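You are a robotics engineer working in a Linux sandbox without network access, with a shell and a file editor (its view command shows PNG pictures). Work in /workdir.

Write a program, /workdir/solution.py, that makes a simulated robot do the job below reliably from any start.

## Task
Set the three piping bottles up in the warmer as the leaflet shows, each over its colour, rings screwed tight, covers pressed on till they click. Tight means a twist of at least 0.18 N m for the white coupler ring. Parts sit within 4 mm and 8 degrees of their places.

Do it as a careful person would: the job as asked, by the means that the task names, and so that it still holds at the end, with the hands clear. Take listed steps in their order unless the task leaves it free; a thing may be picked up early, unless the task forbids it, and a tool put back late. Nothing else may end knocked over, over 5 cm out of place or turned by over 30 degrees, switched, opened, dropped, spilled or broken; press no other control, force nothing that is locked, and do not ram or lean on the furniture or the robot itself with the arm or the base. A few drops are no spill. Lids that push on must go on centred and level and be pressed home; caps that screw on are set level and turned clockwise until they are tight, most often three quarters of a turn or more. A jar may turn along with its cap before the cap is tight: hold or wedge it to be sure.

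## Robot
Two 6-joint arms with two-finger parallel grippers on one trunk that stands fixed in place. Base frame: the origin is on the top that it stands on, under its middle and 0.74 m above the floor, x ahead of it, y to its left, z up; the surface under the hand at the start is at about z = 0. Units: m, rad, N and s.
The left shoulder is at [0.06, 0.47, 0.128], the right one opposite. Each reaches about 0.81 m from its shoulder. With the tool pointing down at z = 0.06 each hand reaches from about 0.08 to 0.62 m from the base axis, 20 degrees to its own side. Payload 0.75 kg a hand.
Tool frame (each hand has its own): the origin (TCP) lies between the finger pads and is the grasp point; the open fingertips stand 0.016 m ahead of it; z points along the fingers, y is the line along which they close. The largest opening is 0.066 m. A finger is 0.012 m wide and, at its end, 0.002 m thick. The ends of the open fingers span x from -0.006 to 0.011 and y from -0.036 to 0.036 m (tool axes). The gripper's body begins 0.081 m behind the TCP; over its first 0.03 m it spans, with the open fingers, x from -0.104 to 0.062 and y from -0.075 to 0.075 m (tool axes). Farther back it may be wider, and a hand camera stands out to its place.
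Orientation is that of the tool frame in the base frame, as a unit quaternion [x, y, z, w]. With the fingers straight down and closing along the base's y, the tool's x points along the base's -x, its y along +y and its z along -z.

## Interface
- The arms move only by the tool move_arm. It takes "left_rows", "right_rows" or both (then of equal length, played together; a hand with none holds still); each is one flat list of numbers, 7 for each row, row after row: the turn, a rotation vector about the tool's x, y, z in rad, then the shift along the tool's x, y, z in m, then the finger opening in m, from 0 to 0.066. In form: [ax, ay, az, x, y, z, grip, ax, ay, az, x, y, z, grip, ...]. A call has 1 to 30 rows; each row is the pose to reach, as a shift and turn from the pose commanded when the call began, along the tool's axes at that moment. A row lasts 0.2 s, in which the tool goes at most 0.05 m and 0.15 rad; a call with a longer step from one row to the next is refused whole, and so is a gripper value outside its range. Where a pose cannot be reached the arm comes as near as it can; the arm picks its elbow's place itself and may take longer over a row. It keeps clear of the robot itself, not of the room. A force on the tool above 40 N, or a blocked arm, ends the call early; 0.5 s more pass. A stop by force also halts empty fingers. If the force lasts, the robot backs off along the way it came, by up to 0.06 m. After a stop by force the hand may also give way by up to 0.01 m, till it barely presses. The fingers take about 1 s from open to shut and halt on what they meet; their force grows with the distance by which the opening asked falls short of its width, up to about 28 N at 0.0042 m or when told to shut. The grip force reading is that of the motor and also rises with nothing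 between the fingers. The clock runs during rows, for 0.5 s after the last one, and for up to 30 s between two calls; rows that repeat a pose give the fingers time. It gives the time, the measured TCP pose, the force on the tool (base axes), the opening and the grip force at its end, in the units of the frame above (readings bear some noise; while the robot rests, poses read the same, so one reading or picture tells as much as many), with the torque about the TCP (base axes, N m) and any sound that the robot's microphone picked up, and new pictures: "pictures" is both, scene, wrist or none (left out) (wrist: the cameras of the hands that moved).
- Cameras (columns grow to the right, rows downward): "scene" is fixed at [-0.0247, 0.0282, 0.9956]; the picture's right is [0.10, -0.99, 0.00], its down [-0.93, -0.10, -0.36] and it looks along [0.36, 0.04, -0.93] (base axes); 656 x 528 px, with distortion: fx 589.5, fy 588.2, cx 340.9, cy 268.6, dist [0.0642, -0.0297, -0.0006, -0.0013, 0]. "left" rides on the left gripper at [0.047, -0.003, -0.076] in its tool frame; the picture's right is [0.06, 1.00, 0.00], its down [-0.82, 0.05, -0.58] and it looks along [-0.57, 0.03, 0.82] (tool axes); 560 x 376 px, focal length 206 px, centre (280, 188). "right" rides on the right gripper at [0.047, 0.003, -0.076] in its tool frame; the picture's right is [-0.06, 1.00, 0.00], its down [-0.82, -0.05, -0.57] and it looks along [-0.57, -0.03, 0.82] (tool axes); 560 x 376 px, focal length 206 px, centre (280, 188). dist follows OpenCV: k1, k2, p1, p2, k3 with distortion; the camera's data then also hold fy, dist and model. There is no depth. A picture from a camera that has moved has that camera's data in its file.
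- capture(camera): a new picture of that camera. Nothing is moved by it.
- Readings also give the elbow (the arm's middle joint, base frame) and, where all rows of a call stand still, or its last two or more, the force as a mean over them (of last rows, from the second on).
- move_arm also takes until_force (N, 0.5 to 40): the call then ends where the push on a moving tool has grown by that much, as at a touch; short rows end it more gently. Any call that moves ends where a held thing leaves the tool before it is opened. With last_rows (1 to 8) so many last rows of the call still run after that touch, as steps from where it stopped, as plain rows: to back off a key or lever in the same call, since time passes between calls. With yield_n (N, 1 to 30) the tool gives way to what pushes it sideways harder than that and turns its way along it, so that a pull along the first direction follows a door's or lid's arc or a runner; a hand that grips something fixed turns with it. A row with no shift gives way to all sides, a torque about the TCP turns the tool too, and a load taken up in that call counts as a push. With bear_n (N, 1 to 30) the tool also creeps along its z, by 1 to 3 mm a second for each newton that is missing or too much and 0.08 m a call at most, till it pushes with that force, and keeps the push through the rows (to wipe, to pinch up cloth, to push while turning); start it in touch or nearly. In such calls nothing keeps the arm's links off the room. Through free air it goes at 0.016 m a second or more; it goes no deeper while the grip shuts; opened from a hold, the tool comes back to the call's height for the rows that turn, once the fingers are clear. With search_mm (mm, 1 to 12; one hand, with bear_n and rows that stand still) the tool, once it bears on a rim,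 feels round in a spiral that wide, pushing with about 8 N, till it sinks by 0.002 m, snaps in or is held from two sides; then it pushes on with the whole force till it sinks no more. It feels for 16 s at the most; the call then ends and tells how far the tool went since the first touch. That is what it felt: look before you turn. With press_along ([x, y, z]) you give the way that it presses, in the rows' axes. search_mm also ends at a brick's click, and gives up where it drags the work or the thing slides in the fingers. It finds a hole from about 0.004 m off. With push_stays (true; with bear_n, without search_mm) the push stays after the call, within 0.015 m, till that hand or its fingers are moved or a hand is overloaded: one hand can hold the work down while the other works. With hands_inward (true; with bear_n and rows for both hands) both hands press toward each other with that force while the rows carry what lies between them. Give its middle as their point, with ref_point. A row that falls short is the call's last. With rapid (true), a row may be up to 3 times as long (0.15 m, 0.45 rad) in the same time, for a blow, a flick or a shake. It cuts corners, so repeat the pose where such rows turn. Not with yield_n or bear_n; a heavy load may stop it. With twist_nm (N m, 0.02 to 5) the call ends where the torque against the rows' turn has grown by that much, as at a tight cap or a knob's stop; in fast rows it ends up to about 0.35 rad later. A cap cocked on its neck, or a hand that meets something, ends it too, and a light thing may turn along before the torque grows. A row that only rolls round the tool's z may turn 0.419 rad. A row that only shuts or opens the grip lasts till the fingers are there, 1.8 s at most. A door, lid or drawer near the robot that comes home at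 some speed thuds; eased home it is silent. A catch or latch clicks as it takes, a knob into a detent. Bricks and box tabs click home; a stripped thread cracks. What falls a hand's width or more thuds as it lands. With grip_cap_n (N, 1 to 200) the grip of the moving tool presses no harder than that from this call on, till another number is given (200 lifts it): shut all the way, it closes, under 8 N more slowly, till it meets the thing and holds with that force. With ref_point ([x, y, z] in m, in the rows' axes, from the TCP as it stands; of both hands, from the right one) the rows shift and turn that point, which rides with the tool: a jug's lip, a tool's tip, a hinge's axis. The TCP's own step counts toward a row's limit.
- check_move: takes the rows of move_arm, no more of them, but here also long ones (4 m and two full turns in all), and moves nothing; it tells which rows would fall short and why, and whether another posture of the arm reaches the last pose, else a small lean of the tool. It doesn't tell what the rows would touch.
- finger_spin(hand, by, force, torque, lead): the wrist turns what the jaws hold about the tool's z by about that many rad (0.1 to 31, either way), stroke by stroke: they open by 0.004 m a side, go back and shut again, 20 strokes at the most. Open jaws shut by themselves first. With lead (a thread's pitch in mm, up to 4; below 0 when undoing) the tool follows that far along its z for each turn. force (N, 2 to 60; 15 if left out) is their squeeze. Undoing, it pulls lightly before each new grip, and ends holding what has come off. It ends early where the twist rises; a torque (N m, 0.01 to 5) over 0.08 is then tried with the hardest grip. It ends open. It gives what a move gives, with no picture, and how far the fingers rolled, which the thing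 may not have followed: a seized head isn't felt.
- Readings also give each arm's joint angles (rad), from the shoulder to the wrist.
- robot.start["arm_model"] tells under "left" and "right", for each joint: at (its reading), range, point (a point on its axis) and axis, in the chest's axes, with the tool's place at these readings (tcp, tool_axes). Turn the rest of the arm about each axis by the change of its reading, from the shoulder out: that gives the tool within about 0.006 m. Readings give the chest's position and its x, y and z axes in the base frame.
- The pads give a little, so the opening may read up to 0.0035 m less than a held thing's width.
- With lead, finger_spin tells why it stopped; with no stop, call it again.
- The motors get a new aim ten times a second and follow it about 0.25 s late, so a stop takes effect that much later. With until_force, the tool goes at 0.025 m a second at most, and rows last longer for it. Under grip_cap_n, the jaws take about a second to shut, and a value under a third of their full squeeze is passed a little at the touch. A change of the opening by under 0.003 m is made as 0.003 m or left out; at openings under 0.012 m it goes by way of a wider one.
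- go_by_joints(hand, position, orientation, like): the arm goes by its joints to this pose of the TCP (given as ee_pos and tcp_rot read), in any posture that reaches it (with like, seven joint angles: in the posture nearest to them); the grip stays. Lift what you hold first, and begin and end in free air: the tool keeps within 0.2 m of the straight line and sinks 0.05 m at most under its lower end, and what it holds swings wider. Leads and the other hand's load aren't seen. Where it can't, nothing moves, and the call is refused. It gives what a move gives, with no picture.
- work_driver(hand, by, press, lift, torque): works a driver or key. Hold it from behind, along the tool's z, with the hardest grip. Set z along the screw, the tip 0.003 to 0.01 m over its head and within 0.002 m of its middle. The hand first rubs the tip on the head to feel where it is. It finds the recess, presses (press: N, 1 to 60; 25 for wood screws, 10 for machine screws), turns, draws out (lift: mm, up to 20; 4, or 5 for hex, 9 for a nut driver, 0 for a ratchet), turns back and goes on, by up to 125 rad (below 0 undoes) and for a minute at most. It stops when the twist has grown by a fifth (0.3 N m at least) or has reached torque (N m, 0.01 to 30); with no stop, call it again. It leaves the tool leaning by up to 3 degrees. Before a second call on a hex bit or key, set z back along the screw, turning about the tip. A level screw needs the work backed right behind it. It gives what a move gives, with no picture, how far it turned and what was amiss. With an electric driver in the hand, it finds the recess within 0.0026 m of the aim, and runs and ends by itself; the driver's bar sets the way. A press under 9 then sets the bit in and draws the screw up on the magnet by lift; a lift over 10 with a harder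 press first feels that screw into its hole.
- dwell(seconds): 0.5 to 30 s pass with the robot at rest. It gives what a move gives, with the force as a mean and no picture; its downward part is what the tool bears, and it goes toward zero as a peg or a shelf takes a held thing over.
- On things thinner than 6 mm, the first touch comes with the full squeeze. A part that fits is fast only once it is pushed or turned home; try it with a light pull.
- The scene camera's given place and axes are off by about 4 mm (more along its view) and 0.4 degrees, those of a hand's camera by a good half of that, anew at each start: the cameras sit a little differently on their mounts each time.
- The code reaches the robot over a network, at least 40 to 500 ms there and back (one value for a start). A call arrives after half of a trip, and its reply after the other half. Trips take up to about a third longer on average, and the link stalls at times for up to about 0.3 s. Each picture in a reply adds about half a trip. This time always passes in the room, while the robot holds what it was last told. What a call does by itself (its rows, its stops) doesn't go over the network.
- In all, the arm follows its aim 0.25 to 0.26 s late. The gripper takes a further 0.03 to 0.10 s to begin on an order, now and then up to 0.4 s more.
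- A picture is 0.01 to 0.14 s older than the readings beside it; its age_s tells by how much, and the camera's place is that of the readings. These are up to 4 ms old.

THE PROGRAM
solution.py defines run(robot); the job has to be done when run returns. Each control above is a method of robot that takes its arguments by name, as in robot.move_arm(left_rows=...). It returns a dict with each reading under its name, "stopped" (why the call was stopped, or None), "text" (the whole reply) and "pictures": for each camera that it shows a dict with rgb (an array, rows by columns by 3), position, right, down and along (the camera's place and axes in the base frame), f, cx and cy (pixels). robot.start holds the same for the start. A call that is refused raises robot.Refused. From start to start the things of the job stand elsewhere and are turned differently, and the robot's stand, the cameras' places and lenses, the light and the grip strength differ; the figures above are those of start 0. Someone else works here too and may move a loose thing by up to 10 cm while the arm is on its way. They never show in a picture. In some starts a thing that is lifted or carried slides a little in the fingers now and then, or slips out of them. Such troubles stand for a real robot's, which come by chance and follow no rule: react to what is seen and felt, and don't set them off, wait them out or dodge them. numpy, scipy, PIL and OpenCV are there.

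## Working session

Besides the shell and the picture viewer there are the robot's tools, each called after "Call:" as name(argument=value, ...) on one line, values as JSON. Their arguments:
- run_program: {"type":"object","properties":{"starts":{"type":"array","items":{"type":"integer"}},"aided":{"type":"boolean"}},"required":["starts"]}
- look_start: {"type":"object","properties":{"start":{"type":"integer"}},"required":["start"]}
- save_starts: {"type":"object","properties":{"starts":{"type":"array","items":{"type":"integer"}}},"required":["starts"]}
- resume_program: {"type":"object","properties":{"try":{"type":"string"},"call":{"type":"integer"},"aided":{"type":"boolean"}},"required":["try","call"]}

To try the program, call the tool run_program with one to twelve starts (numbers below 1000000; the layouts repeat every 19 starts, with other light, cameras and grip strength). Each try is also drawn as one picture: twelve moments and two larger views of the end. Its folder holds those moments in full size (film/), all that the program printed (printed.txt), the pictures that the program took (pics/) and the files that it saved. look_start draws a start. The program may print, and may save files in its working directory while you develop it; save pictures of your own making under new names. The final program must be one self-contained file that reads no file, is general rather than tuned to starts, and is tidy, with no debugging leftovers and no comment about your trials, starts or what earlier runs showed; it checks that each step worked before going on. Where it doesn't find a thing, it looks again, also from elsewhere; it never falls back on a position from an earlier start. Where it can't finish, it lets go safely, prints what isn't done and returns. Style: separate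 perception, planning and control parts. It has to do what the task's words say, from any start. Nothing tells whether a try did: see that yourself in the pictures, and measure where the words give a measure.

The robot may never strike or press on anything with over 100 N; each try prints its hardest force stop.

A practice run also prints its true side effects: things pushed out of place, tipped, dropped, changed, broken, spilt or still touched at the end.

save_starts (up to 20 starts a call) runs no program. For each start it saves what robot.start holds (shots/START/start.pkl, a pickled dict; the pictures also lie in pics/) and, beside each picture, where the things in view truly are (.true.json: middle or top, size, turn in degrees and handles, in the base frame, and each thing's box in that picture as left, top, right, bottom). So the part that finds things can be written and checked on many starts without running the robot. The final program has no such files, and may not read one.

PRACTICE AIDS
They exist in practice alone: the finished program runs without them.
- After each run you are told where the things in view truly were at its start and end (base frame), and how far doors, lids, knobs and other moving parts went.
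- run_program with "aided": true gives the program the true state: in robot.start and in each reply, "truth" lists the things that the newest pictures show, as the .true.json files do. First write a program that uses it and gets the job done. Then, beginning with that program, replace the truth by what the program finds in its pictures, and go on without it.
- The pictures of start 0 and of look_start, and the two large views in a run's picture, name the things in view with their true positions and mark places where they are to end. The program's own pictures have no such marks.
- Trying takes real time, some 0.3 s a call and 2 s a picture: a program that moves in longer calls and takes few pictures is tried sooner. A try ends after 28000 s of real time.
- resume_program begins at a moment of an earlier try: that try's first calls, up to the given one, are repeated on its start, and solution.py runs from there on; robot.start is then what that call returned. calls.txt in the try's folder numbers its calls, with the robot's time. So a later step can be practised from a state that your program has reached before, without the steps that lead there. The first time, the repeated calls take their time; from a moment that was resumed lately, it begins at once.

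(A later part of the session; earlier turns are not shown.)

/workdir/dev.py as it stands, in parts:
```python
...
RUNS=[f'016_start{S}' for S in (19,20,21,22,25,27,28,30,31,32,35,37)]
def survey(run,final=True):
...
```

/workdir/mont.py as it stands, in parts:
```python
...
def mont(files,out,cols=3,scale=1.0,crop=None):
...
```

```bash
cd /workdir; cat src/30_fitting.py src/40_calibration.py
```

```text
# ----------------------------------------------------------------------------
# Perception: pictures, and fitting a shape's outline to their edges
# ----------------------------------------------------------------------------
COLOUR_AXES = np.array([[1 / 3, 1 / 3, 1 / 3], [-1, 0, 1], [-0.5, 1, -0.5]])


def tones(rgb):
    """Lightness, blueness and greenness on a log scale; shade changes the first alone."""
    return np.log(np.maximum(rgb, 0) + 10) @ COLOUR_AXES.T


class Picture:
    """A picture with its camera; a hand's picture also keeps the arm's readings."""

    def __init__(self, data, side=None, reading=None, gap=None):
        self.side, self.reading, self.gap = side, reading, gap
        self.rgb = np.asarray(data["rgb"], np.uint8)
        self.smooth = cv2.GaussianBlur(self.rgb.astype(np.float32), (0, 0), 0.6)
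        axes = np.array([data["right"], data["down"], data["along"]], float).T
        self.pose = Pose(Rotation.from_matrix(axes).as_matrix(), np.array(data["position"], float))
        self.focal = np.array([data["f"], data.get("fy", data["f"])], float)
        self.middle = np.array([data["cx"], data["cy"]], float) - 0.5
        self.lens = np.array(data.get("dist", np.zeros(5)), float)
        self.hidden = np.zeros(self.rgb.shape[:2], np.uint8)

    def unmasked(self):
        twin = copy.copy(self)
        twin.hidden = np.zeros_like(self.hidden)
        return twin

    def distort(self, xy):
        if not self.lens.any():
            return xy
        k1, k2, p1, p2, k3 = self.lens
        x, y = xy[..., 0], xy[..., 1]
        rr = np.minimum(x * x + y * y, 1.2)
        radial = 1 + rr * (k1 + rr * (k2 + rr * k3))
        return np.stack([x * radial + 2 * p1 * x * y + p2 * (rr + 2 * x * x),
                         y * radial + p1 * (rr + 2 * y * y) + 2 * p2 * x * y], -1)

    def project(self, points):
        local = self.pose.inverse(points)
        return self.distort(local[..., :2] / np.maximum(local[..., 2:], 0.004)) * self.focal + self.middle

    def ray(self, pixels):
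        seen = (np.asarray(pixels, float) - self.middle) / self.focal
        xy = seen
        for _ in range(5):
            xy = xy + seen - self.distort(xy)
        return np.concatenate([xy, np.ones_like(xy[..., :1])], -1) @ self.pose.R.T

    def at_height(self, pixels, z):
        ray = self.ray(pixels)
        return self.pose.p + ray * (z - self.pose.p[2]) / np.minimum(ray[..., 2:], -1e-3)

    def silhouette(self, points, grow=0):
        """The mask of the convex hull of some points."""
        mask = np.zeros_like(self.hidden)
        if (self.pose.inverse(points)[:, 2] > 0.004).any():
            corners = cv2.convexHull((self.project(points).clip(-3000, 3000) * 8).round().astype(np.int32))
            cv2.fillConvexPoly(mask, corners, 1, shift=3)
            if grow:
                cv2.polylines(mask, [corners], True, 1, 2 * grow + 1, shift=3)
        return mask

    def shows(self, pixels, border=3):
        rows, columns = self.hidden.shape
        u, v = pixels[..., 0].round().astype(int), pixels[..., 1].round().astype(int)
        inside = (u >= border) & (u < columns - border) & (v >= border) & (v < rows - border)
        return inside & (self.hidden[v.clip(0, rows - 1), u.clip(0, columns - 1)] == 0)

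    def sample(self, pixels, image=None):
        pixels = np.asarray(pixels, np.float32).reshape(-1, pixels.shape[-2], 2) if pixels.ndim != 3 \
            else pixels.astype(np.float32)
        return cv2.remap(self.smooth if image is None else image, pixels[..., 0], pixels[..., 1],
                         cv2.INTER_LINEAR, borderMode=cv2.BORDER_REPLICATE)


@dataclass
class Outline:
    """The samples of a shape's outline that a picture should show."""
    points: np.ndarray
    pixels: np.ndarray
    normals: np.ndarray
    changes: np.ndarray


def visible_outline(picture, shape, pose, others=()):
    samples = shape.outline(pose.inverse(picture.pose.p))
    points = pose(samples[:, :3])
    pixels = picture.project(points)
    keep = np.zeros(len(points), bool)
    keep[np.unique((pixels / 1.4).round() @ (1, 1e4), return_index=True)[1]] = True
    keep &= picture.shows(pixels) & (picture.pose.inverse(points)[:, 2] > 0.01)
    samples, points, pixels = samples[keep], points[keep], pixels[keep]
    steps = np.r_[0.001, np.arange(0.002, 0.02, 0.002), np.arange(0.02, 0.17, 0.005)]
    sight = points[:, None] + unit(picture.pose.p - points)[:, None] * steps[:, None]
    keep = np.ones(len(points), bool)
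    for body, place in [(shape, pose), *others]:
        keep &= ~body.hides(place.inverse(sight)).any(1)
    samples, points, pixels = samples[keep], points[keep], pixels[keep]
    tangents = unit(picture.project(points + 1e-4 * samples[:, 3:6] @ pose.R.T) - pixels)
    normals = tangents[:, ::-1] * (1, -1)
    outward = picture.project(points + 1e-4 * samples[:, 6:9] @ pose.R.T) - pixels
    normals *= np.where((normals * outward).sum(1) < 0, -1, 1)[:, None]
    return Outline(samples[:, :3], pixels, normals, samples[:, 9:])


def edge_evidence(step, changes):
    """How well colour steps (samples by places by 3) agree with the expected changes: 0 to 1."""
    known = changes.any(1)[:, None]
    size = np.where(known, np.maximum((step * changes[:, None]).sum(-1), 0), np.linalg.norm(step, axis=-1))
    return size ** 2 / (size ** 2 + 0.14 ** 2)


def edges_near(picture, outline, reach):
    """The edges along each sample's normal: their offsets in pixels, and their evidence."""
    offsets = np.arange(-reach - 1.5, reach + 1.6, 0.5)
    line = outline.pixels[:, None] + offsets[:, None] * outline.normals[:, None]
    beside = (outline.normals[:, ::-1] * (1, -1))[:, None]
    colours = sum(picture.sample(line + k * beside) for k in (-1, 0, 1)) / 3
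    slope = np.linalg.norm(colours[:, 2:] - colours[:, :-2], axis=-1)
    before, peak, after = slope[:, 1:-3], slope[:, 2:-2], slope[:, 3:-1]
    crest = (peak > before) & (peak >= after)
    fine = 0.25 * (before - after) / np.minimum(before - 2 * peak + after, -1e-6)
    shade = tones(colours)
    evidence = edge_evidence(shade[:, 6:] - shade[:, :-6], outline.changes)
    return offsets[3:-3] + fine * crest, evidence * crest * picture.shows(line[:, 3:-3], 1)


@dataclass
class Fit:
    pose: Pose
    score: float
    count: int
    information: np.ndarray = None


def fit_shape(picture, shape, guess, slack, reach=6.0, others=(), pivot=None, axes=None, start=None):
    """Moves a shape till its outline lies on the picture's edges.

    slack: how far the guess may be off, as three shifts along and three turns about `axes`,
    the turns taken about `pivot`. The score is the share of the outline that found its edge.
    """
    axes = np.eye(3) if axes is None else axes
    pivot = guess.p if pivot is None else pivot
    slack = np.maximum(np.asarray(slack, float), 1e-6)
    pose, fit = start or guess, Fit(guess, 0.0, 0)
    for band in [reach / 2 ** k for k in range(6) if reach / 2 ** k > 2] + [2.0, 2.0]:
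        outline = visible_outline(picture, shape, pose, others)
        if len(outline.points) < 8:
            return Fit(guess, 0.0, 0)
        offsets, evidence = edges_near(picture, outline, np.ceil(band * 1.3))
        for width in (band / 2, band / 2, band / 3, band / 4):
            points = pose(outline.points)
            pixels = picture.project(points)
            here = ((pixels - outline.pixels) * outline.normals).sum(1)
            weights = evidence * np.exp(-0.5 * ((offsets - here[:, None]) / width) ** 2)
            mass = weights.sum(1)
            miss = (weights * offsets).sum(1) / (mass + 1e-9) - here
            trust = mass / (mass + 0.25) / width ** 2 / 3
            centre = (pose @ guess.inverse)(pivot)
            gradient = np.stack([((picture.project(points + 1e-4 * axis) - pixels) * outline.normals).sum(1)
                                 for axis in np.eye(3)], 1) / 1e-4
            jacobian = np.hstack([gradient @ axes, np.cross(points - centre, gradient) @ axes])
            moved = np.r_[(centre - pivot) @ axes, rotation_vector(pose.R @ guess.R.T) @ axes]
            information = jacobian.T @ (jacobian * trust[:, None])
            step = np.linalg.solve(information + np.diag(slack ** -2),
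                                   jacobian.T @ (trust * miss) - moved / slack ** 2)
            pose = pose.turned(axes @ step[3:], centre).shifted(axes @ step[:3])
        near = np.abs(offsets - here[:, None]) < 1.2
        fit = Fit(pose, float((evidence * near).max(1).mean()), len(points), information)
    return fit


def best_shift(picture, shape, pose, radius, others=()):
    """The picture shift, up to `radius` pixels, that best lays an outline on edges, and its score."""
    outline = visible_outline(picture, shape, pose, others)
    if len(outline.points) < 8:
        return np.zeros(2), 0.0
    chosen = slice(None, None, max(1, len(outline.points) // 90))
    pixels, normals, changes = outline.pixels[chosen], outline.normals[chosen], outline.changes[chosen]
    stride = max(1.5, radius / 14)
    steps = np.arange(-radius, radius + 0.1, stride)
    shifts = np.array(list(itertools.product(steps, steps)))
    shifts = shifts[np.linalg.norm(shifts, axis=1) <= radius]
    image = tones(cv2.GaussianBlur(picture.rgb.astype(np.float32), (0, 0), stride / 2)).astype(np.float32)
    places = pixels[:, None] + shifts
    across = normals[:, None] * stride
    beside = across[..., ::-1] * (1, -1)
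    step = picture.sample(places + across, image) - picture.sample(places - across, image)
    drift = picture.sample(places + beside, image) - picture.sample(places - beside, image)
    straight = np.clip(1 - np.linalg.norm(drift, axis=-1) / (np.linalg.norm(step, axis=-1) + 1e-6), 0, 1)
    shown = picture.shows(places)
    scores = np.where(shown, edge_evidence(step / 2, changes) * straight, 0.15).mean(0)
    best = np.argmax(scores * (1 - 0.15 * (shifts ** 2).sum(1) / radius ** 2))
    return shifts[best], float(scores[best])


# ----------------------------------------------------------------------------
# Perception: calibrating the arms and their cameras on the fingers and the warmer
# ----------------------------------------------------------------------------
SIDES = ("left", "right")


def read_pose(reply, side):
    return Pose(Rotation.from_quat(reply[side + "_tcp_rot"]).as_matrix(),
                np.array(reply[side + "_ee_pos"], float))


def free_twists(axes, pivot, point):
    """How a point shifts and turns for shifts along, and turns about, three axes through a pivot."""
    return np.block([[axes, np.cross(axes.T, point - pivot).T], [np.zeros((3, 3)), axes]])


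@dataclass
class Sighting:
    """Where a hand's picture shows the fingers or the warmer, in the camera's frame."""
    picture: Picture
    of_fingers: bool
    seen: Pose
    weight: np.ndarray


class Calibration:
    """Each arm's joint offsets and camera mount, and the warmer's place, by robust least squares."""

    OFFSET_SPREAD = (0.015, 0.008, 0.008, 0.04, 0.03, 0.03)
    MOUNT_SPREAD = (0.0025, 0.0025, 0.0025, 0.005, 0.005, 0.005)
    SPREAD = np.array((OFFSET_SPREAD + MOUNT_SPREAD) * 2 + (1.0, 1.0, 3.0))
    NOISE = np.diag(np.array([0.0005] * 3 + [0.002] * 3) ** 2)
    OFFSETS = {"left": slice(0, 6), "right": slice(12, 18)}
    MOUNTS = {"left": slice(6, 12), "right": slice(18, 24)}
    PLACE = slice(24, 27)

    def __init__(self, start):
        self.arms = {side: Arm(start, side) for side in SIDES}
        self.given = {side: read_pose(start, side).inverse @ Picture(start["pictures"][side]).pose
                      for side in SIDES}
        self.state = np.zeros(27)
        self.information = np.diag(self.SPREAD ** -2)
        self.sightings = {}

    def offsets(self, side):
        return self.state[self.OFFSETS[side]]

    def mount(self, side):
        """The camera's pose in the tool frame."""
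        change = self.state[self.MOUNTS[side]]
        return self.given[side].turned(change[3:]).shifted(change[:3])

    def tool(self, picture):
        return self.arms[picture.side].pose(picture.reading + self.offsets(picture.side))

    def place(self, picture):
        """Gives a hand's picture its camera's pose."""
        if picture.side:
            picture.pose = self.tool(picture) @ self.mount(picture.side)

    @property
    def warmer(self):
        x, y, yaw = self.state[self.PLACE]
        return upright(x, y, 0, yaw)

    @warmer.setter
    def warmer(self, pose):
        self.state[self.PLACE] = *pose.p[:2], pose.yaw

    def jacobian(self, side, q, of_fingers=False):
        """How the miss between a sighting and what is expected shrinks with each unknown."""
        tool = self.arms[side].pose(q)
        point = tool.p if of_fingers else self.warmer.p
        jacobian = np.zeros((6, 27))
        jacobian[:, self.MOUNTS[side]] = -free_twists(tool.R, tool(self.mount(side).p), point)
        if not of_fingers:
            jacobian[:, self.OFFSETS[side]] = -self.arms[side].twists(q, point)
            jacobian[[0, 1, 5], self.PLACE] = np.eye(3)
        return jacobian

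    def note(self, picture, of_fingers, fit):
        weight = np.linalg.solve(np.eye(6) + fit.information @ self.NOISE, fit.information)
        self.sightings[picture, of_fingers] = Sighting(picture, of_fingers, picture.pose.inverse @ fit.pose, weight)

    def solve(self):
        for tolerance in (1e4, 1e3, 100, 30, 12, 12, 12):
            self.information = np.diag(self.SPREAD ** -2)
            pull = -self.information @ self.state
            for sighting in self.sightings.values():
                side = sighting.picture.side
                q = sighting.picture.reading + self.offsets(side)
                tool = self.arms[side].pose(q)
                seen = tool @ self.mount(side) @ sighting.seen
                expected = tool if sighting.of_fingers else self.warmer
                miss = np.r_[seen.p - expected.p, rotation_vector(seen.R @ expected.R.T)]
                weight = sighting.weight / (1 + miss @ sighting.weight @ miss / tolerance)
                jacobian = self.jacobian(side, q, sighting.of_fingers)
                self.information = self.information + jacobian.T @ weight @ jacobian
                pull += jacobian.T @ weight @ miss
                sighting.miss = miss, miss @ sighting.weight @ miss  #dev
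            self.state = self.state + np.linalg.solve(self.information, pull)

    def see_fingers(self, picture):
        tool, camera = self.tool(picture), picture.pose.p
        fit = fit_shape(picture.unmasked(), Fingers(picture.gap), tool, [0.003] * 3 + [0.006] * 3,
                        reach=10, pivot=camera)
        if fit.score > 0.6:
            shift = free_twists(np.eye(3), tool.p, camera)
            fit.information = shift.T @ fit.information @ shift
            self.note(picture, True, fit)

    def see_warmer(self, picture, things, radius):
        """Looks for the warmer within `radius` pixels of where it is expected."""
        guess = self.warmer
        others = occluders(picture, Thing("warmer", WARMER, guess), things)
        pixel = picture.project(guess(WARMER.centre))
        shift = best_shift(picture, WARMER, guess, radius, others)[0]
        aim = turn_between(unit(picture.ray(pixel)), unit(picture.ray(pixel + shift)))
        fit = fit_shape(picture, WARMER, guess.turned(rotation_vector(aim), picture.pose.p),
                        [0.01] * 3 + [0.06] * 3, reach=8 if radius > 10 else 4, others=others)
        if fit.score > 0.6 and fit.count > 50:
            self.note(picture, False, fit)
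        else:
            self.sightings.pop((picture, False), None)

    def count(self, side):
        return sum(picture.side == side and not of_fingers for picture, of_fingers in self.sightings)
```

```bash
cd /workdir; cat src/50_finding.py src/60_planning.py src/70_control.py
```

```text
# ----------------------------------------------------------------------------
# Perception: measuring a thing that is about where it is expected
# ----------------------------------------------------------------------------
def occluders(picture, thing, things):
    """The shapes that may stand between the camera and a thing."""
    sight = np.linspace(thing.centre, picture.pose.p, 40)
    return [(other.shape, other.pose) for other in things if other is not thing
            and other.shape.distance(other.pose.inverse(sight)).min() < thing.shape.radius + 0.02]


def measure(picture, thing, things, search, lift=0.0015, tilt=0.008, spin=0.1):
    """Fits a thing that may lie `search` metres from its pose, on the same level."""
    others, centre = occluders(picture, thing, things), thing.centre
    pixel = picture.project(centre)
    scale = picture.focal[0] / length(centre - picture.pose.p)
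    shift = best_shift(picture, thing.shape, thing.pose, max(3.0, search * scale), others)[0]
    start = thing.pose.shifted(picture.at_height(pixel + shift, centre[2]) - centre)
    return fit_shape(picture, thing.shape, start, (0.004, 0.004, lift, tilt, tilt, spin),
                     reach=min(8.0, 3.0 + 0.0015 * scale), others=others, pivot=start(Z * thing.shape.height / 2))


def measure_held(picture, shape, tool, hold, slide=0.002, swing=0.04):
    """Fits a part between the fingers, where it can slide along the pads and swing between them."""
    return fit_shape(picture, shape, tool @ hold, (slide, 0.0004, slide, 0.01, swing, 0.01),
                     reach=3 + slide * 2500, pivot=tool(PAD), axes=tool.R)


# ----------------------------------------------------------------------------
# Planning: clearance, grasps and routes
# ----------------------------------------------------------------------------
@dataclass(frozen=True)
class Grip:
    """How a kind of part is held: where along its axis, how wide it is there, how far to open."""
    height: float
    width: float
    opening: float


GRIPS = {"bottle": Grip(0.058, 0.040, 0.064), "tip": Grip(0.016, 0.018, 0.040),
         "ring": Grip(0.009, 0.037, 0.056), "cover": Grip(0.015, 0.020, 0.040)}
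PAD = np.array([0.001, 0.0, 0.010])
LEANS = np.radians([0, 12, -12, 24, -24, 35, -35, 45, -45, 55, -55, 65, -65, 78, -78, 90, -90,
                    102, -102, 115, -115, 135, -135])
STAND_OFF = 0.055
OPEN = 0.066
CAMERA_PLACE, CLEAR_SIGHT = np.array([0.047, 0.0, -0.076]), unit([-0.25, 0.0, 0.95])
TIGHT, ROOMY = 0.010, 0.030


def hold_for(kind, lean):
    """A part's pose in the tool frame, when the fingers lean that much from its axis."""
    axes = tool_axes(0, lean).T
    return Pose(axes, PAD - axes[:, 2] * GRIPS[kind].height)


def spun(kind, pose):
    """The poses that a part's symmetry makes alike and that keep the jaws level."""
    count = 2 if abs(pose.R[2, 2]) < 0.7 else 4 if kind == "bottle" else 24
    return [Pose(pose.R @ rotation(Z * 2 * np.pi * k / count), pose.p) for k in range(count)]


def distance_to(points, things):
    """Each point's distance from the nearest of some things; exact only where it is small."""
    least = np.full(points.shape[:-1], 0.1)
    low, high = points.reshape(-1, 3).min(0), points.reshape(-1, 3).max(0)
    for thing in things:
        hull = thing.pose(thing.shape.hull)
        if (hull.min(0) < high + 0.06).all() and (hull.max(0) > low - 0.06).all():
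            least = np.minimum(least, thing.shape.distance(thing.pose.inverse(points)))
    return least


def room(arm, q, gap, things, load=None):
    """The clearance of an arm; `load` gives the points of what it holds, in the tool frame."""
    elbow, wrist, tool = arm.links(q)
    fingers = tool(finger_skin(round(gap, 3)))
    if load is not None:
        fingers = np.vstack([fingers, tool(load)])
    body = tool(GRIPPER_BODY)
    forearm = np.vstack([np.linspace(wrist, tool(-Z * 0.14), 3), np.linspace(wrist, elbow, 8)[1:5]])
    distances = distance_to(np.vstack([fingers, body, forearm]), things)
    return min(distances[:len(fingers)].min() + 0.006, distances[len(fingers):-len(forearm)].min(),
               distances[-len(forearm):].min() - 0.04, body[:, 2].min() + 0.002)


@dataclass
class Stance:
    """A tool pose to work at, with the arm's angles there and at the stand-off above it."""
    tool: Pose
    q: np.ndarray
    above: np.ndarray
    cost: float


def strain(arm, q):
    """A cost for postures near the end of the reach, of a joint's range, or of a straight wrist."""
    span = length(arm.links(q)[1] - arm.shoulder)
    return (max(0, span - 0.575) / 0.025 + max(0, 0.26 - span) / 0.05 + 0.04 * q[5] ** 2
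            + 3 * max(0, abs(q[5]) - 2.5) + 0.15 * q[3] ** 2 + 3 * max(0, 0.55 - q[4]) + 4 * max(0, q[4] - 1.95))


def best_stance(arm, tools, gap, things, liking=None):
    """The least awkward of some tool poses that the arm reaches with room to spare."""
    options = []
    for tool in tools:
        q, above = arm.solve(tool), arm.solve(tool.shifted(Z * STAND_OFF))
        if q is not None and above is not None and np.abs(above - q).max() < 0.7:
            cost = strain(arm, above) + 0.8 * np.arccos(np.clip(-tool.R[2, 2], -1, 1)) ** 2
            options.append(Stance(tool, q, above, cost + (liking(q) if liking else 0)))
    best = None
    for option in sorted(options, key=lambda stance: stance.cost):
        if best and best.cost <= option.cost:
            break
        clear = min(room(arm, q, gap, things) for q in (option.q, (option.q + option.above) / 2, option.above))
        option.cost += 2.5 * max(0, 1 - (clear - TIGHT) / (ROOMY - TIGHT)) ** 2
        if clear > TIGHT and (best is None or option.cost < best.cost):
            best = option
    return best


def stance_for(arm, kind, pose, hold, gap, things, liking=None):
    tools = [place @ hold.inverse for place in spun(kind, pose)]
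    return best_stance(arm, [tool for tool in tools if tool.R[2, 2] < -0.35], gap, things, liking)


@dataclass
class Transfer:
    """One arm's plan to take a part and to set it down in another pose."""
    side: str
    hold: Pose
    take: Stance
    give: Stance
    goal: Pose

    @property
    def cost(self):
        return self.take.cost + self.give.cost


def plan_transfer(arms, part, goal, things, beneath=(), liking=None):
    """The best way for one of `arms` to bring a part to a pose, on top of the things `beneath`."""
    grip, plans = GRIPS[part.kind], []
    around = [thing for thing in things if thing is not part]
    beside = [thing for thing in around if thing not in beneath]
    for (side, arm), lean in itertools.product(arms.items(), LEANS):
        hold = hold_for(part.kind, lean)
        take = stance_for(arm, part.kind, part.pose, hold, grip.opening, around)
        give = take and stance_for(arm, part.kind, goal, hold, grip.width + 0.014, beside, liking)
        if give:
            plans.append(Transfer(side, hold, take, give, goal))
    return min(plans, key=lambda plan: plan.cost, default=None)


def raised(arm, q, height, radius=1.0):
    """The posture with the tool at least that high, drawn toward the shoulder as far as needed."""
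    tool = arm.pose(q)
    out = heading(q[0])
    reach = (tool.p - arm.shoulder) @ out
    for pull in np.arange(max(0, reach - radius), 0.4, 0.02):
        lifted = arm.solve(tool.shifted(Z * max(0, height - tool.p[2]) - out * pull), spare=0.01)
        if lifted is not None and np.abs(lifted - q)[3:].max() < 1.2:
            return lifted
    return q - [0, max(0, height - tool.p[2]) / max(reach, 0.25), 0, 0, 0, 0]


def sweep(arm, start, end):
    """About how far the tool, or a corner of it, goes between two postures."""
    poses = [arm.pose(q) for q in np.linspace(start, end, 5)]
    return np.sum([a.gap_to(b) for a, b in zip(poses, poses[1:])], axis=0)


def plan_route(arm, start, end, gap, things, load=None):
    """Postures that lead from one to another, as low and short as the clearance allows."""
    ends = [(arm.pose(q).p, room(arm, q, gap, things, load)) for q in (start, end)]
    routes = [[start, end]]
    for height in (0.14, 0.18, 0.22, 0.26, 0.31):
        first, last = raised(arm, start, height), raised(arm, end, height)
        routes.append([start, first, last, end])
        if height > 0.2:
            routes.append([start, first, raised(arm, first, height, 0.33), raised(arm, last, height, 0.33), last, end])
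    best, best_spare = None, -np.inf
    for route in routes:
        spare = np.inf
        for a, b in zip(route, route[1:]):
            shift, turn = sweep(arm, a, b)
            for q in np.linspace(a, b, 2 + int(shift / 0.02 + turn / 0.2))[1:]:
                tool = arm.pose(q)
                wanted = min(ROOMY, *(clear - 0.004 + 0.12 * length(tool.p - p) for p, clear in ends))
                lowest = tool(load if load is not None else [Z * 0.016])[:, 2].min()
                spare = min(spare, min(room(arm, q, gap, things, load), lowest + 0.006) - wanted)
                if spare < best_spare:
                    break
        if spare > best_spare:
            best, best_spare = route, spare
        if spare >= 0:
            break
    return best[1:] if best_spare > -0.015 else None


def parked(arm):
    """A posture to the arm's own side, out of the scene camera's view of the work."""
    swing = 1.2 * np.sign(arm.shoulder[1])
    return arm.solve(Pose(tool_axes(swing), arm.shoulder * (1, 1, 0) + heading(swing) * 0.28 + Z * 0.28))


def survey_postures(arm):
    """Postures, high over everything, from which the hand's camera sees its half of the table."""
    side = np.sign(arm.shoulder[1])
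    places = ((0.17, 0.28, -0.2), (0.32, 0.22, -0.05), (0.43, 0.22, 0.25))
    postures = [arm.solve(Pose(tool_axes(0, pitch), np.array([x, y * side, 0.29]))) for x, y, pitch in places]
    return [q for q in postures if q is not None]


def views_of(arm, point, distances, things, lowest):
    """Postures from which the hand's camera has a point in the part of its picture that is clear."""
    views = []
    for yaw, pitch, roll, distance in itertools.product(
            np.radians(np.arange(0, 360, 30)), (-0.35, 0.0, 0.4, 0.8), (-0.3, 0.0, 0.3), distances):
        axes = tool_axes(yaw, pitch, roll)
        place = point - axes @ (CAMERA_PLACE + CLEAR_SIGHT * distance)
        q = arm.solve(Pose(axes, place), spare=0.01) if place[2] > lowest else None
        if (q is not None and abs(q[3]) < 1.6 and q[4] > 0.3 and abs(q[5]) < 2.7
                and room(arm, q, OPEN, things) > 0.04):
            views.append((q, distance))
    return views


def tour(start, postures):
    """The postures in an order that keeps the ways between them short."""
    left, order = list(postures), []
    while left:
        left.sort(key=lambda q: -np.abs(q - start).max())
        start = left.pop()
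        order.append(start)
    return order


def calibration_views(calibration, side, things, count):
    """The views of the warmer that tell most about an arm's offsets."""
    options = []
    for q, distance in views_of(calibration.arms[side], calibration.warmer(WARMER.centre),
                                (0.2, 0.27, 0.36, 0.46), things, 0.15):
        noise = np.array([0.0005] * 3 + [0.003] * 3) * (distance / 0.2) ** 1.5
        jacobian = calibration.jacobian(side, q) / noise[:, None]
        options.append((q, jacobian.T @ jacobian))
    information, chosen = calibration.information, []
    for _ in range(min(count, len(options))):
        best = int(np.argmax([np.linalg.slogdet(information + gain)[1] for _, gain in options]))
        q, gain = options.pop(best)
        information = information + gain
        chosen.append(q)
    return chosen


# ----------------------------------------------------------------------------
# Control: one hand
# ----------------------------------------------------------------------------
class Setback(Exception):
    """A step did not work out; it may be tried again."""


class Hand:
    """Moves an arm along paths of joint angles, making up for its offsets and its friction."""

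    WIDE_OPEN = 0.066

    def __init__(self, robot, side, calibration):
        self.robot, self.side, self.calibration = robot, side, calibration
        self.arm = calibration.arms[side]
        self.opening = self.WIDE_OPEN
        self.sounds = []
        self.read(robot.start)
        self.command = self.reading

    def read(self, reply):
        self.reply = reply
        self.reading = self.arm.angles(reply[self.side + "_joint angles"])
        self.gap = reply[self.side + "_finger_gap"]
        self.force = np.array(reply[self.side + "_contact_force"], float)
        self.torque = np.array(reply[self.side + "_ft_torque"], float)
        self.shot = reply["pictures"].get(self.side)
        if reply.get("heard"):
            self.sounds.append(str(reply["heard"]))

    @property
    def q(self):
        return self.reading + self.calibration.offsets(self.side)

    @property
    def pose(self):
        return self.arm.pose(self.q)

    def picture(self):
        """What the hand's camera shows now, with the fingers masked."""
        if self.shot is None:
            self.shot = self.robot.capture(camera=self.side)["pictures"][self.side]
        picture = Picture(self.shot, self.side, self.reading, self.gap)
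        self.calibration.place(picture)
        for hull in Fingers(self.gap).hulls():
            picture.hidden |= picture.silhouette(self.pose(hull), grow=3)
        return picture

    def friction_lag(self, q):
        """How far each joint trails its command; the shoulder's friction grows with its load."""
        elbow, wrist, tool = self.arm.links(q)
        lever = np.array([elbow, wrist, tool(-Z * 0.11)]) - self.arm.shoulder
        load = abs(lever @ heading(q[0]) @ (1.0, 0.5, 1.0))
        return np.array([0.001, 0.0038 + 0.0107 * load, 0.0072, 0.0022, 0.0032, 0.0024])

    def send(self, commands, look=False, **options):
        """Plays joint commands as rows, in as many calls as they need."""
        for first in range(0, len(commands), 30):
            chunk = commands[first:first + 30]
            origin = self.arm.pose(self.command).inverse
            rows = []
            for command in chunk:
                row = origin @ self.arm.pose(command)
                rows += [float(value) for value in (*rotation_vector(row.R), *row.p, self.opening)]
            if look and first + 30 >= len(commands):
                options["pictures"] = "wrist"
            self.previous = self.command, self.reading, chunk  #dev
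            self.read(self.robot.move_arm(**{self.side + "_rows": rows}, **options))
            self.command = self.reading if self.reply["stopped"] else chunk[-1]
            trace_call(self, options)  #dev
            if self.reply["stopped"]:
                break

    def follow(self, path, touching=False, **options):
        """Goes along true joint angles. If `touching`, a push that builds up stays on record."""
        most = self.friction_lag(self.q)
        way, before, commands = np.clip((self.command - self.reading) / most, -1, 1), self.q, []
        for q in path:
            way = np.where(np.abs(q - before) > 0.0008, np.sign(q - before), way)
            commands.append(q - self.calibration.offsets(self.side) + way * self.friction_lag(q))
            before = q
        self.send(commands, **options)
        if not touching and not self.reply["stopped"]:
            self.command = self.reading + way * self.friction_lag(self.q)

    def travel(self, route, pace=1.0, look=False):
        """Goes through some postures, easing from each to the next."""
        path, start = [], self.q
        for end in route:
            shift, turn = sweep(self.arm, start, end)
            if shift > 0.003 or turn > 0.02:
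                count = int(np.ceil(max(shift / 0.055, turn / 0.24) / pace)) + 1
                shares = np.arange(1, count + 1) / count
                path += [start + (end - start) * share for share in shares ** 2 * (3 - 2 * shares)]
                start = end
        self.follow(path + [route[-1]], rapid=True, look=look)
        if self.reply["stopped"]:
            raise Setback(f"the {self.side} arm was stopped: {self.reply['stopped']}")

    def line_to(self, pose, step):
        start = self.pose
        shift, turn = start.gap_to(pose)
        count = max(1, int(np.ceil(max(shift / step, turn / 0.08))))
        path = [self.arm.solve(start.toward(pose, (k + 1) / count), spare=0.001) for k in range(count)]
        if any(q is None for q in path) or np.abs(np.diff([self.q, *path], axis=0)).max() > 0.8:
            raise Setback(f"the {self.side} arm cannot reach there")
        return path

    def glide(self, pose, step=0.015, **options):
        """Goes straight to a pose, by `step` a row."""
        path = self.line_to(pose, step)
        self.follow(path + path[-1:], **options)

    def grip(self, opening, force=200, look=False):
        self.opening = opening
        self.send([self.command], look=look, grip_cap_n=force)
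```

```bash
cd /workdir; cat exp/dev0.py exp/truth.py exp/e13.py dev.py mk.sh t_d1.py mont.py; cat exp/sk0.py
```

```text
import pickle, time, os, sys
np.set_printoptions(precision=1,suppress=True,linewidth=200)
OUT=open('log.txt','w'); PK=open('log.pkl','wb'); COUNT=[0]; TRUTH={}
def trace(*a): print(*a,file=OUT,flush=True)
def pack(pics): return {k:{**v,'rgb':cv2.imencode('.png',np.asarray(v['rgb']),[16,1])[1]} for k,v in pics.items()}
def record(**e): pickle.dump(e,PK); PK.flush()
def trace_call(h,options):
    r=h.reply; s=h.side; c=h.calibration
    f=sys._getframe(1); names=[]
    while f and f.f_code.co_name!='run': names.append(f.f_code.co_name); f=f.f_back
    tag='<'.join([n for n in names if n not in('send','follow')][:3])
    record(n=COUNT[0],side=s,tag=tag,rep={**r,'pictures':pack(r['pictures'])},q=h.q,command=h.command.copy(),raw=h.reading,state=c.state.copy(),mount=(c.mount(s).R,c.mount(s).p),options=dict(options),previous=getattr(h,'previous',None))
    extra={k:v for k,v in r.items() if not k.startswith(('left','right','chest')) and k not in('stopped','text','clock','pictures','truth')}
    trace(COUNT[0],tag,s[0],'t=%.0f'%r['clock'],h.pose.p*1e3,'F',r[s+'_contact_force'],'Tz',r[s+'_ft_torque'][2],'gap',h.gap,(r['stopped'] or '')[:110],extra or ''); COUNT[0]+=1
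def trace_scene(r): record(scene=pack(r['pictures']),truth=r.get('truth')); trace('   scene picture')
def trace_fit(what,fit,expected,shape):
    record(fit=(what,fit.pose.R,fit.pose.p,fit.score))
    trace('   fit',what,'%.2f n=%d'%(fit.score,fit.count),(fit.pose(Z*shape.height/2)-expected(Z*shape.height/2))*1e3,np.degrees(rotation_vector(fit.pose.R@expected.R.T)))

def truth_things(T,arms):
    out=[]
    for t in T:
        n=t['name']; c=np.array(t['centre']); yaw=np.radians(t['yaw'])
        for key,kind,shape in (('warmer','warmer',WARMER),('bottle','bottle',BOTTLE),('steel','tip',TIP),('ring','ring',RING),('cover','cover',COVER),('block','block',BLOCK),('leaflet','leaflet',LEAFLET)):
            if key in n:
                pose=lying(c,yaw,shape) if t['tilt']>45 else upright(c[0],c[1],max(0,t['foot_top_z'][0]),yaw)
                out.append(Thing(kind,shape,pose,n.split()[0] if kind=='bottle' else '')); break
    out.append(Thing('post',CAMERA_POST,upright(0,0)))
    out+=[Thing('foot',ARM_FOOT,upright(*a.shoulder[:2])) for a in arms.values()]
    return out

def run(robot):
    cal=Calibration(robot.start); H={s:Hand(robot,s,cal) for s in SIDES}
    record(start={**robot.start,'pictures':pack(robot.start['pictures'])})
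    fixed=truth_things([],cal.arms); pics=[]
    def go(h,q,things,look=True): h.travel(plan_route(h.arm,h.q,q,h.gap,things),look=look)
    for s in SIDES:
        h=H[s]; cal.see_fingers(h.picture()); h.grip(.04,look=True); cal.see_fingers(h.picture()); h.opening=OPEN
    cal.solve()
    go(H['left'],parked(H['left'].arm),fixed,False)
    for s in ('right','left'):
        h=H[s]
        for q in survey_postures(h.arm)[::-1]: go(h,q,fixed); pics.append(h.picture())
        go(h,parked(h.arm),fixed,False)
    r=robot.capture(camera='scene'); trace_scene(r); things=truth_things(r['truth'],cal.arms)
    cal.warmer=[t for t in things if t.kind=='warmer'][0].pose
    bottles=[t for t in things if t.kind=='bottle']
    for P in pics: cal.see_warmer(P,bottles,30)
    cal.solve()
    for s in SIDES:
        h=H[s]
        for q in tour(h.q,calibration_views(cal,s,things,6)):
            go(h,q,things); P=h.picture(); pics.append(P); cal.see_warmer(P,bottles,25); cal.solve()
        go(h,parked(h.arm),things,False)
    print(cal.count('left'),cal.count('right'),[round(x.miss[1]) for x in cal.sightings.values()])
import glob,pickle,json,sys,time
for f in sorted(glob.glob('/workdir/src/*.py')): exec(compile(open(f).read(),f,'exec'))
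np.set_printoptions(precision=2,suppress=True,linewidth=160)
from mont import mont
def draw(pic,items,scale=2,gamma=.7,crop=None):
    im=(255*(pic.rgb/255)**gamma).astype(np.uint8)[...,::-1].copy()
    im[pic.hidden>0]=im[pic.hidden>0]*.6+[60,0,0]
    im=cv2.resize(im,None,fx=scale,fy=scale,interpolation=cv2.INTER_CUBIC)
    for k,it in enumerate(items):
        o=visible_outline(pic,it[0],it[1],it[2] if len(it)>2 else ())
        for u in o.pixels: cv2.circle(im,tuple((((u+.5)*scale-.5)*16).round().astype(int).tolist()),10 if scale<4 else 16,[(0,255,0),(0,0,255),(255,255,0),(255,0,255)][k%4],-1,cv2.LINE_AA,4)
    if crop is not None:
        c,r=crop; x,y=int(c[0]*scale),int(c[1]*scale); r=int(r*scale); im=np.pad(im,((r,r),(r,r),(0,0))); x=min(max(x,0),im.shape[1]-2*r);y=min(max(y,0),im.shape[0]-2*r); im=im[y:y+2*r,x:x+2*r].copy()
    return im
def tcp(rep,s): return Pose(Rotation.from_quat(rep[s+'_tcp_rot']).as_matrix(),np.array(rep[s+'_ee_pos']))
def truthpose(t): return upright(t['centre'][0],t['centre'][1],0,np.radians(t['yaw']))
def unpack(p): return {k:{**v,'rgb':cv2.imdecode(v['rgb'],1)} for k,v in p.items()}
def records(run):
    f=open(f'runs/{run}/log.pkl','rb'); out=[]
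    while True:
        try: out.append(pickle.load(f))
        except EOFError: return out
def load(run):
    S=int(run.split('start')[-1]); st=pickle.load(open(f'shots/{S%19}/start.pkl','rb')); L={}; e=None
    for r in records(run):
        if 'n' in r: e=L[r['n']]=r
        elif 'fit' in r and e is not None: e.setdefault('fits',[]).append(r['fit'])
        elif 'start' in r: st={**r['start'],'pictures':unpack(r['start']['pictures'])}; L['start']=st
        elif 'scene' in r: L.setdefault('scenes',[]).append(r)
        elif 'shot' in r and e is not None: e['rep']['pictures']=r['shot']
    return L,{s:Arm(st,s) for s in SIDES}
def pic_of(e,A,mask=True):
    s=e['side']; T=A[s].pose(e['q']); P=Picture(unpack(e['rep']['pictures'])[s],s,e['raw'],e['rep'][s+'_finger_gap']); P.pose=T@Pose(*e['mount'])
    if mask:
        for h in Fingers(P.gap).hulls(): P.hidden|=P.silhouette(T(h),3)
    return P,T
RUNS=[f'016_start{S}' for S in (19,20,21,22,25,27,28,30,31,32,35,37)]
def survey(run,final=True):
    L,A=load(run); cal=Calibration(L['start']); E=[e for k,e in L.items() if isinstance(k,int)]
    cal.state=(E[-1] if final else E[3])['state'].copy(); pics=[pic_of(e,A)[0] for e in E[2:] if e['rep']['pictures']]
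    for P in pics: cal.place(P)
    T={}
    for tr in [L['start']['truth'],L['scenes'][0]['truth']]+[e['rep'].get('truth',[]) for e in E]:
        for t in tr: T[t['name'],round(t['centre'][0]*20+.013),round(t['centre'][1]*20+.013)]=t
    U=[]
    for t in T.values():
        if not any(u['name']==t['name'] and length(np.subtract(u['centre'],t['centre']))<.01 for u in U): U.append(t)
    return cal,Picture(unpack(L['scenes'][0]['scene'])['scene']),pics,truth_things(U,A)
exec(open('/workdir/exp/truth.py').read())
def world(S):
    st=pickle.load(open(f'shots/{S}/start.pkl','rb')); A={s:Arm(st,s) for s in SIDES}
    return st,A,truth_things(json.load(open(f'shots/{S}/pics/000_scene.true.json'))['things'],A)
#!/bin/bash
cd /workdir; cat src/*.py exp/dev0.py exp/truth.py "$@" > solution.py; python3 -m py_compile solution.py
from dev import *
def contrast(P):
    t=tones(P.smooth).astype(np.float32); small=cv2.resize(t,None,fx=.25,fy=.25,interpolation=cv2.INTER_AREA)
    h,w=small.shape[:2]; px=np.stack(np.meshgrid(np.arange(w),np.arange(h)),-1)*4+1.5
    g=P.at_height(px,0); on=(g[...,0]>.03)&(g[...,0]<.6)&(np.abs(g[...,1])<.55)&P.shows(px,0)&(P.ray(px)[...,2]<-.1)
    warm=on&(small[...,1]<np.percentile(small[on][:,1],60)); ref=np.broadcast_to(np.median(small[warm],0),small.shape); g0=ref[0,0]
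    for sg,tol in ((20,.22),(6,.15)):
        d=small-ref; wt=(np.exp(-.5*((d[...,1]/tol)**2+(d[...,2]/.06)**2))*P.shows(px,0)).astype(np.float32)[...,None]
        ref=(cv2.GaussianBlur(small*wt,(0,0),sg)+.02*ref)/(cv2.GaussianBlur(wt,(0,0),sg)[...,None]+.02)
    return t-cv2.resize(ref.astype(np.float32),t.shape[1::-1]),g0
stats={}
for run in RUNS:
    cal,scene,pics,T=survey(run); G=[]
    for P in [scene]+pics:
        D,g0=contrast(P); G.append(g0)
        for t in T:
            if t.kind not in GRIPS: continue
            u=P.project(t.centre); s=P.focal[0]/length(t.centre-P.pose.p)
            if not P.shows(u,12) or s<400 or unit(t.centre-P.pose.p)[2]>-.5: continue
            f=measure(P,t,T,.02,spin=.1 if t.kind in('bottle','cover') else .001)
            if f.score<.5: continue
            m=P.silhouette(f.pose(t.shape.hull if t.kind!='bottle' else box_corners(BOTTLE.centre,BOTTLE.half-.004))); m=cv2.erode(m,np.ones((3,3)))>0
            if t.kind=='tip': m=cv2.erode(P.silhouette(f.pose(TIP.hull[:96])),np.ones((3,3)))>0
            if t.kind=='bottle': m&=P.silhouette(f.pose(NECK.hull),1)==0
            if m.sum()>10: stats.setdefault(t.name,[]).append(np.r_[np.median(D[m],0),f.score])
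    print(run,G[0],G[1],G[5])
for k,v in stats.items(): print(k,len(v),*[np.percentile(v,p,axis=0) for p in (2,50,98)])
cal,scene,pics,T=survey('016_start27'); out=[]
for P in (scene,pics[1],pics[7]):
    D,_=contrast(P); out+=[cv2.resize(np.repeat((128+D[...,k:k+1]*g).clip(0,255).astype(np.uint8),3,2),(500,350),interpolation=cv2.INTER_AREA) for k,g in enumerate((110,150,300))]
mont(out,'viz/m.png',3)
import sys,cv2,numpy as np
def mont(files,out,cols=3,scale=1.0,crop=None):
    ims=[]
    for f in files:
        im=cv2.imread(f) if isinstance(f,str) else f
        if crop: im=im[crop[1]:crop[3],crop[0]:crop[2]]
        im=cv2.resize(im,None,fx=scale,fy=scale,interpolation=cv2.INTER_CUBIC)
        if isinstance(f,str): cv2.putText(im,f.split('/')[-1][:-4],(5,18),0,.6,(0,255,255),1)
        ims.append(im)
    H=max(i.shape[0] for i in ims);W=max(i.shape[1] for i in ims)
    rows=(len(ims)+cols-1)//cols
    o=np.zeros((H*rows,W*cols,3),np.uint8)
    for k,i in enumerate(ims): o[k//cols*H:k//cols*H+i.shape[0],k%cols*W:k%cols*W+i.shape[1]]=i
    cv2.imwrite(out,o)
if __name__=='__main__':
    import argparse
    a=argparse.ArgumentParser();a.add_argument('f',nargs='+');a.add_argument('-o',default='viz/m.png');a.add_argument('-c',type=int,default=3);a.add_argument('-s',type=float,default=1);a.add_argument('--crop')
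    a=a.parse_args();mont(a.f,a.o,a.c,a.s,[int(x) for x in a.crop.split(',')] if a.crop else None)

class Job:
    def __init__(self,robot):
        self.robot=robot; self.cal=Calibration(robot.start)
        self.hands={s:Hand(robot,s,self.cal) for s in SIDES}
        self.things=truth_things(robot.start['truth'],self.cal.arms)
        self.warmer=[t for t in self.things if t.kind=='warmer'][0]
        self.cal.place_warmer(self.warmer.pose,.001); self.stacks=[[],[],[]]
    def go(self,h,q,part=None,hold=None,look=False):
        route=plan_route(h.arm,h.q,q,h.gap,[t for t in self.things if t is not part],hold(part.shape.hull) if part else None)
        h.travel(route,pace=.8 if part else 1,look=look)
    def see_fingers(self,h):
        P=h.picture(False); T=h.pose
        f=fit_shape(P,Fingers(h.gap),T,[.003]*3+[.006]*3,reach=10,pivot=P.pose.p)
        G=free_twists(np.eye(3),T.p,P.pose.p); f.information=G.T@f.information@G
        if f.score>.6: self.cal.see_fingers(h.side,h.q,f)
    def see_warmer(self,h,radius=25,held=()):
        P=h.masked() if False else h.picture(); g=self.cal.warmer; self.warmer.pose=g
        others=occluders(P,self.warmer,[t for t in self.things if t.kind=='bottle'])+list(held)
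        sh,sc=best_shift(P,WARMER,g,radius,others); u=P.project(g(WARMER.centre)); R=turn_between(unit(P.ray(u)),unit(P.ray(u+sh)))
        f=fit_shape(P,WARMER,g.turned(rotation_vector(R),P.pose.p),[.01]*3+[.06]*3 if radius>10 else [.003]*3+[.01]*3,reach=8 if radius>10 else 5,others=others)
        trace_fit('warmer',f,g,WARMER)
        T=h.pose
        if f.score>.5 and self.cal.see_warmer(h.side,h.q,f):
            self.warmer.pose=self.cal.warmer
            return self.cal.warmer@f.pose.inverse@T
        trace('   rejected'); return T
    def calibrate(self,s,N=7):
        h=self.hands[s]; Q=[]; rng=np.random.default_rng(1)
        for g in (.04,.066): h.grip(g,look=True); self.see_fingers(h)
        for _ in range(5000):
            R=tool_axes(rng.uniform(-np.pi,np.pi),rng.choice([0,0,-.25,.4,.7]),rng.choice([0,0,0,.25,-.25]))
            look=R@unit([-.25,0,.95]); p=self.warmer.centre-look*rng.uniform(.2,.34)-R@[.047,0,-.075]
            if p[2]<.14: continue
            q=h.arm.solve(Pose(R,p),.01)
            if q is None or abs(q[5])>2.6 or q[4]<.3 or room(h.arm,q,.066,self.things)<.04: continue
            Q.append(q)
            if len(Q)==N: break
        Q.sort(key=lambda q:q[5])
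        for q in Q: self.go(h,q,look=True); self.see_warmer(h)
    def take(self,part,plan,force=200):
        h=self.hands[plan.side]; grip=GRIPS[part.kind]; hold=plan.hold
        rel=part.pose.inverse@plan.take.tool
        h.opening=grip.opening; self.go(h,plan.take.above,look=True)
        for dz,search in ((.022,.012),(0,.004),(None,.003)):
            f=measure(h.picture(),part,self.things,search,spin=.001 if part.kind in('tip','ring') else .1); trace_fit(part.kind,f,part.pose,part.shape)
            if f.score>.35: part.pose=f.pose
            level=part.pose.turned(rotation_vector(turn_between(part.pose.R[:,2],Z)) if part.pose.R[2,2]>.7 else np.zeros(3),part.centre)
            tool=level@rel
            trace('   err',(tool.p-h.pose.p)*1e3)
            if dz is not None: h.glide(tool.shifted(Z*dz),look=True)
        before=h.pose.inverse@part.pose
        h.grip(0,force,look=True)
        h.glide(h.pose.shifted(Z*STAND_OFF),look=True)
        hold=Pose(before.R,before.p*[1,0,1]+[0,-(before.R@(Z*grip.height))[1],0])
        f=measure_held(h.picture(),part.shape,h.pose,hold); trace_fit('held '+part.kind,f,h.pose@hold,part.shape)
        hold=h.pose.inverse@f.pose; trace('   hold vs plan',(hold(Z*grip.height)-PAD)*1e3,np.degrees(rotation_vector(hold.R@plan.hold.R.T)))
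        return hold
    def hover(self,part,plan,hold,goal,heights,tol=.0007):
        """goal: function giving the part's goal pose"""
        h=self.hands[plan.side]
        for k,dz in enumerate(heights):
            for it in range(5):
                T=self.see_warmer(h,8,[(part.shape,h.pose@hold)])
                place=min(spun(part.kind,goal()),key=lambda p:p.gap_to(T@hold)[1])
                if part.kind!='bottle': place=Pose(turn_between((T@hold).R[:,2],place.R[:,2])@(T@hold).R,place.p)
                want=place.shifted(Z*dz); err=want.p-(T@hold).p
                trace('   hover',dz,err*1e3,np.degrees(rotation_vector(want.R@(T@hold).R.T)))
                if it and length(err[:2])<(tol if k==len(heights)-1 else .003) and abs(err[2])<.003: break
                if it<4: h.glide(want@hold.inverse@T.inverse@h.pose,look=True)
        return T

    def store(J):
        pickle.dump((J.cal.state,J.cal.spread,[(t.kind,t.colour,t.pose.R,t.pose.p) for t in J.things],{s:(x.command,x.opening) for s,x in J.hands.items()},{s:(g.R,g.p) for s,g in J.cal.given.items()}),open('job.pkl','wb'))
def restore(robot,run):
    S=int(run.split('start')[-1]); st=pickle.load(open(f'/workdir/shots/{S}/start.pkl','rb'))
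    state,spread,things,hands,given=pickle.load(open(f'/workdir/runs/{run}/job.pkl','rb'))
    J=Job.__new__(Job); J.robot=robot; J.cal=Calibration(st); J.cal.state,J.cal.spread=state,spread
    J.cal.given={s:Pose(*g) for s,g in given.items()}
    J.hands={s:Hand(robot,s,J.cal) for s in SIDES}
    for s,h in J.hands.items(): h.command,h.opening=hands[s]
    SH=dict(warmer=WARMER,bottle=BOTTLE,tip=TIP,ring=RING,cover=COVER,block=BLOCK,leaflet=LEAFLET,post=CAMERA_POST,foot=ARM_FOOT)
    J.things=[Thing(k,SH[k],Pose(R,p),c) for k,c,R,p in things]; J.warmer=[t for t in J.things if t.kind=='warmer'][0]
    W=J.cal.warmer
    J.stacks=[sorted([t for t in J.things if t.kind in GRIPS and length((t.pose.p-W(X*(k-1)*.075))[:2])<.01],key=lambda t:list(GRIPS).index(t.kind)) for k in range(3)]
    return J
```

View /workdir/start0/pics/000_scene.png

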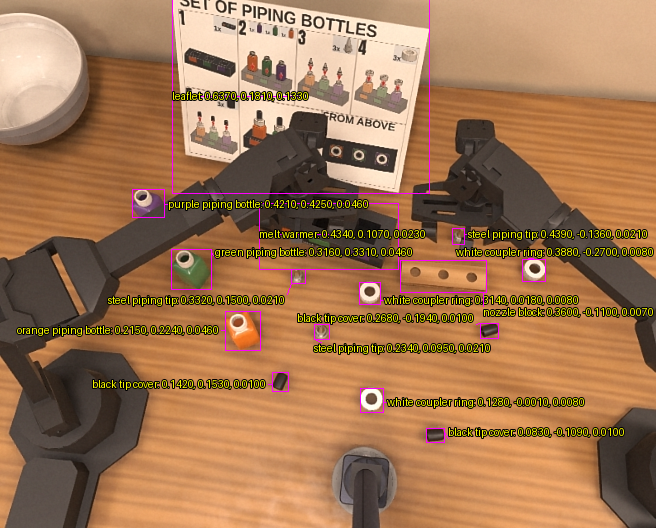

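```bash
cd /workdir; cat > t_m.py <<'E'
from dev import *
out=[]
for run in RUNS[:6]:
    cal,scene,pics,T=survey(run); out.append(scene.rgb[...,::-1].copy())
mont(out,'viz/m.png',3)
out=[]
for run in RUNS[6:]:
    cal,scene,pics,T=survey(run); out.append(scene.rgb[...,::-1].copy())
mont(out,'viz/m2.png',3)
E
python3 t_m.py
```

```text
(no output)
```

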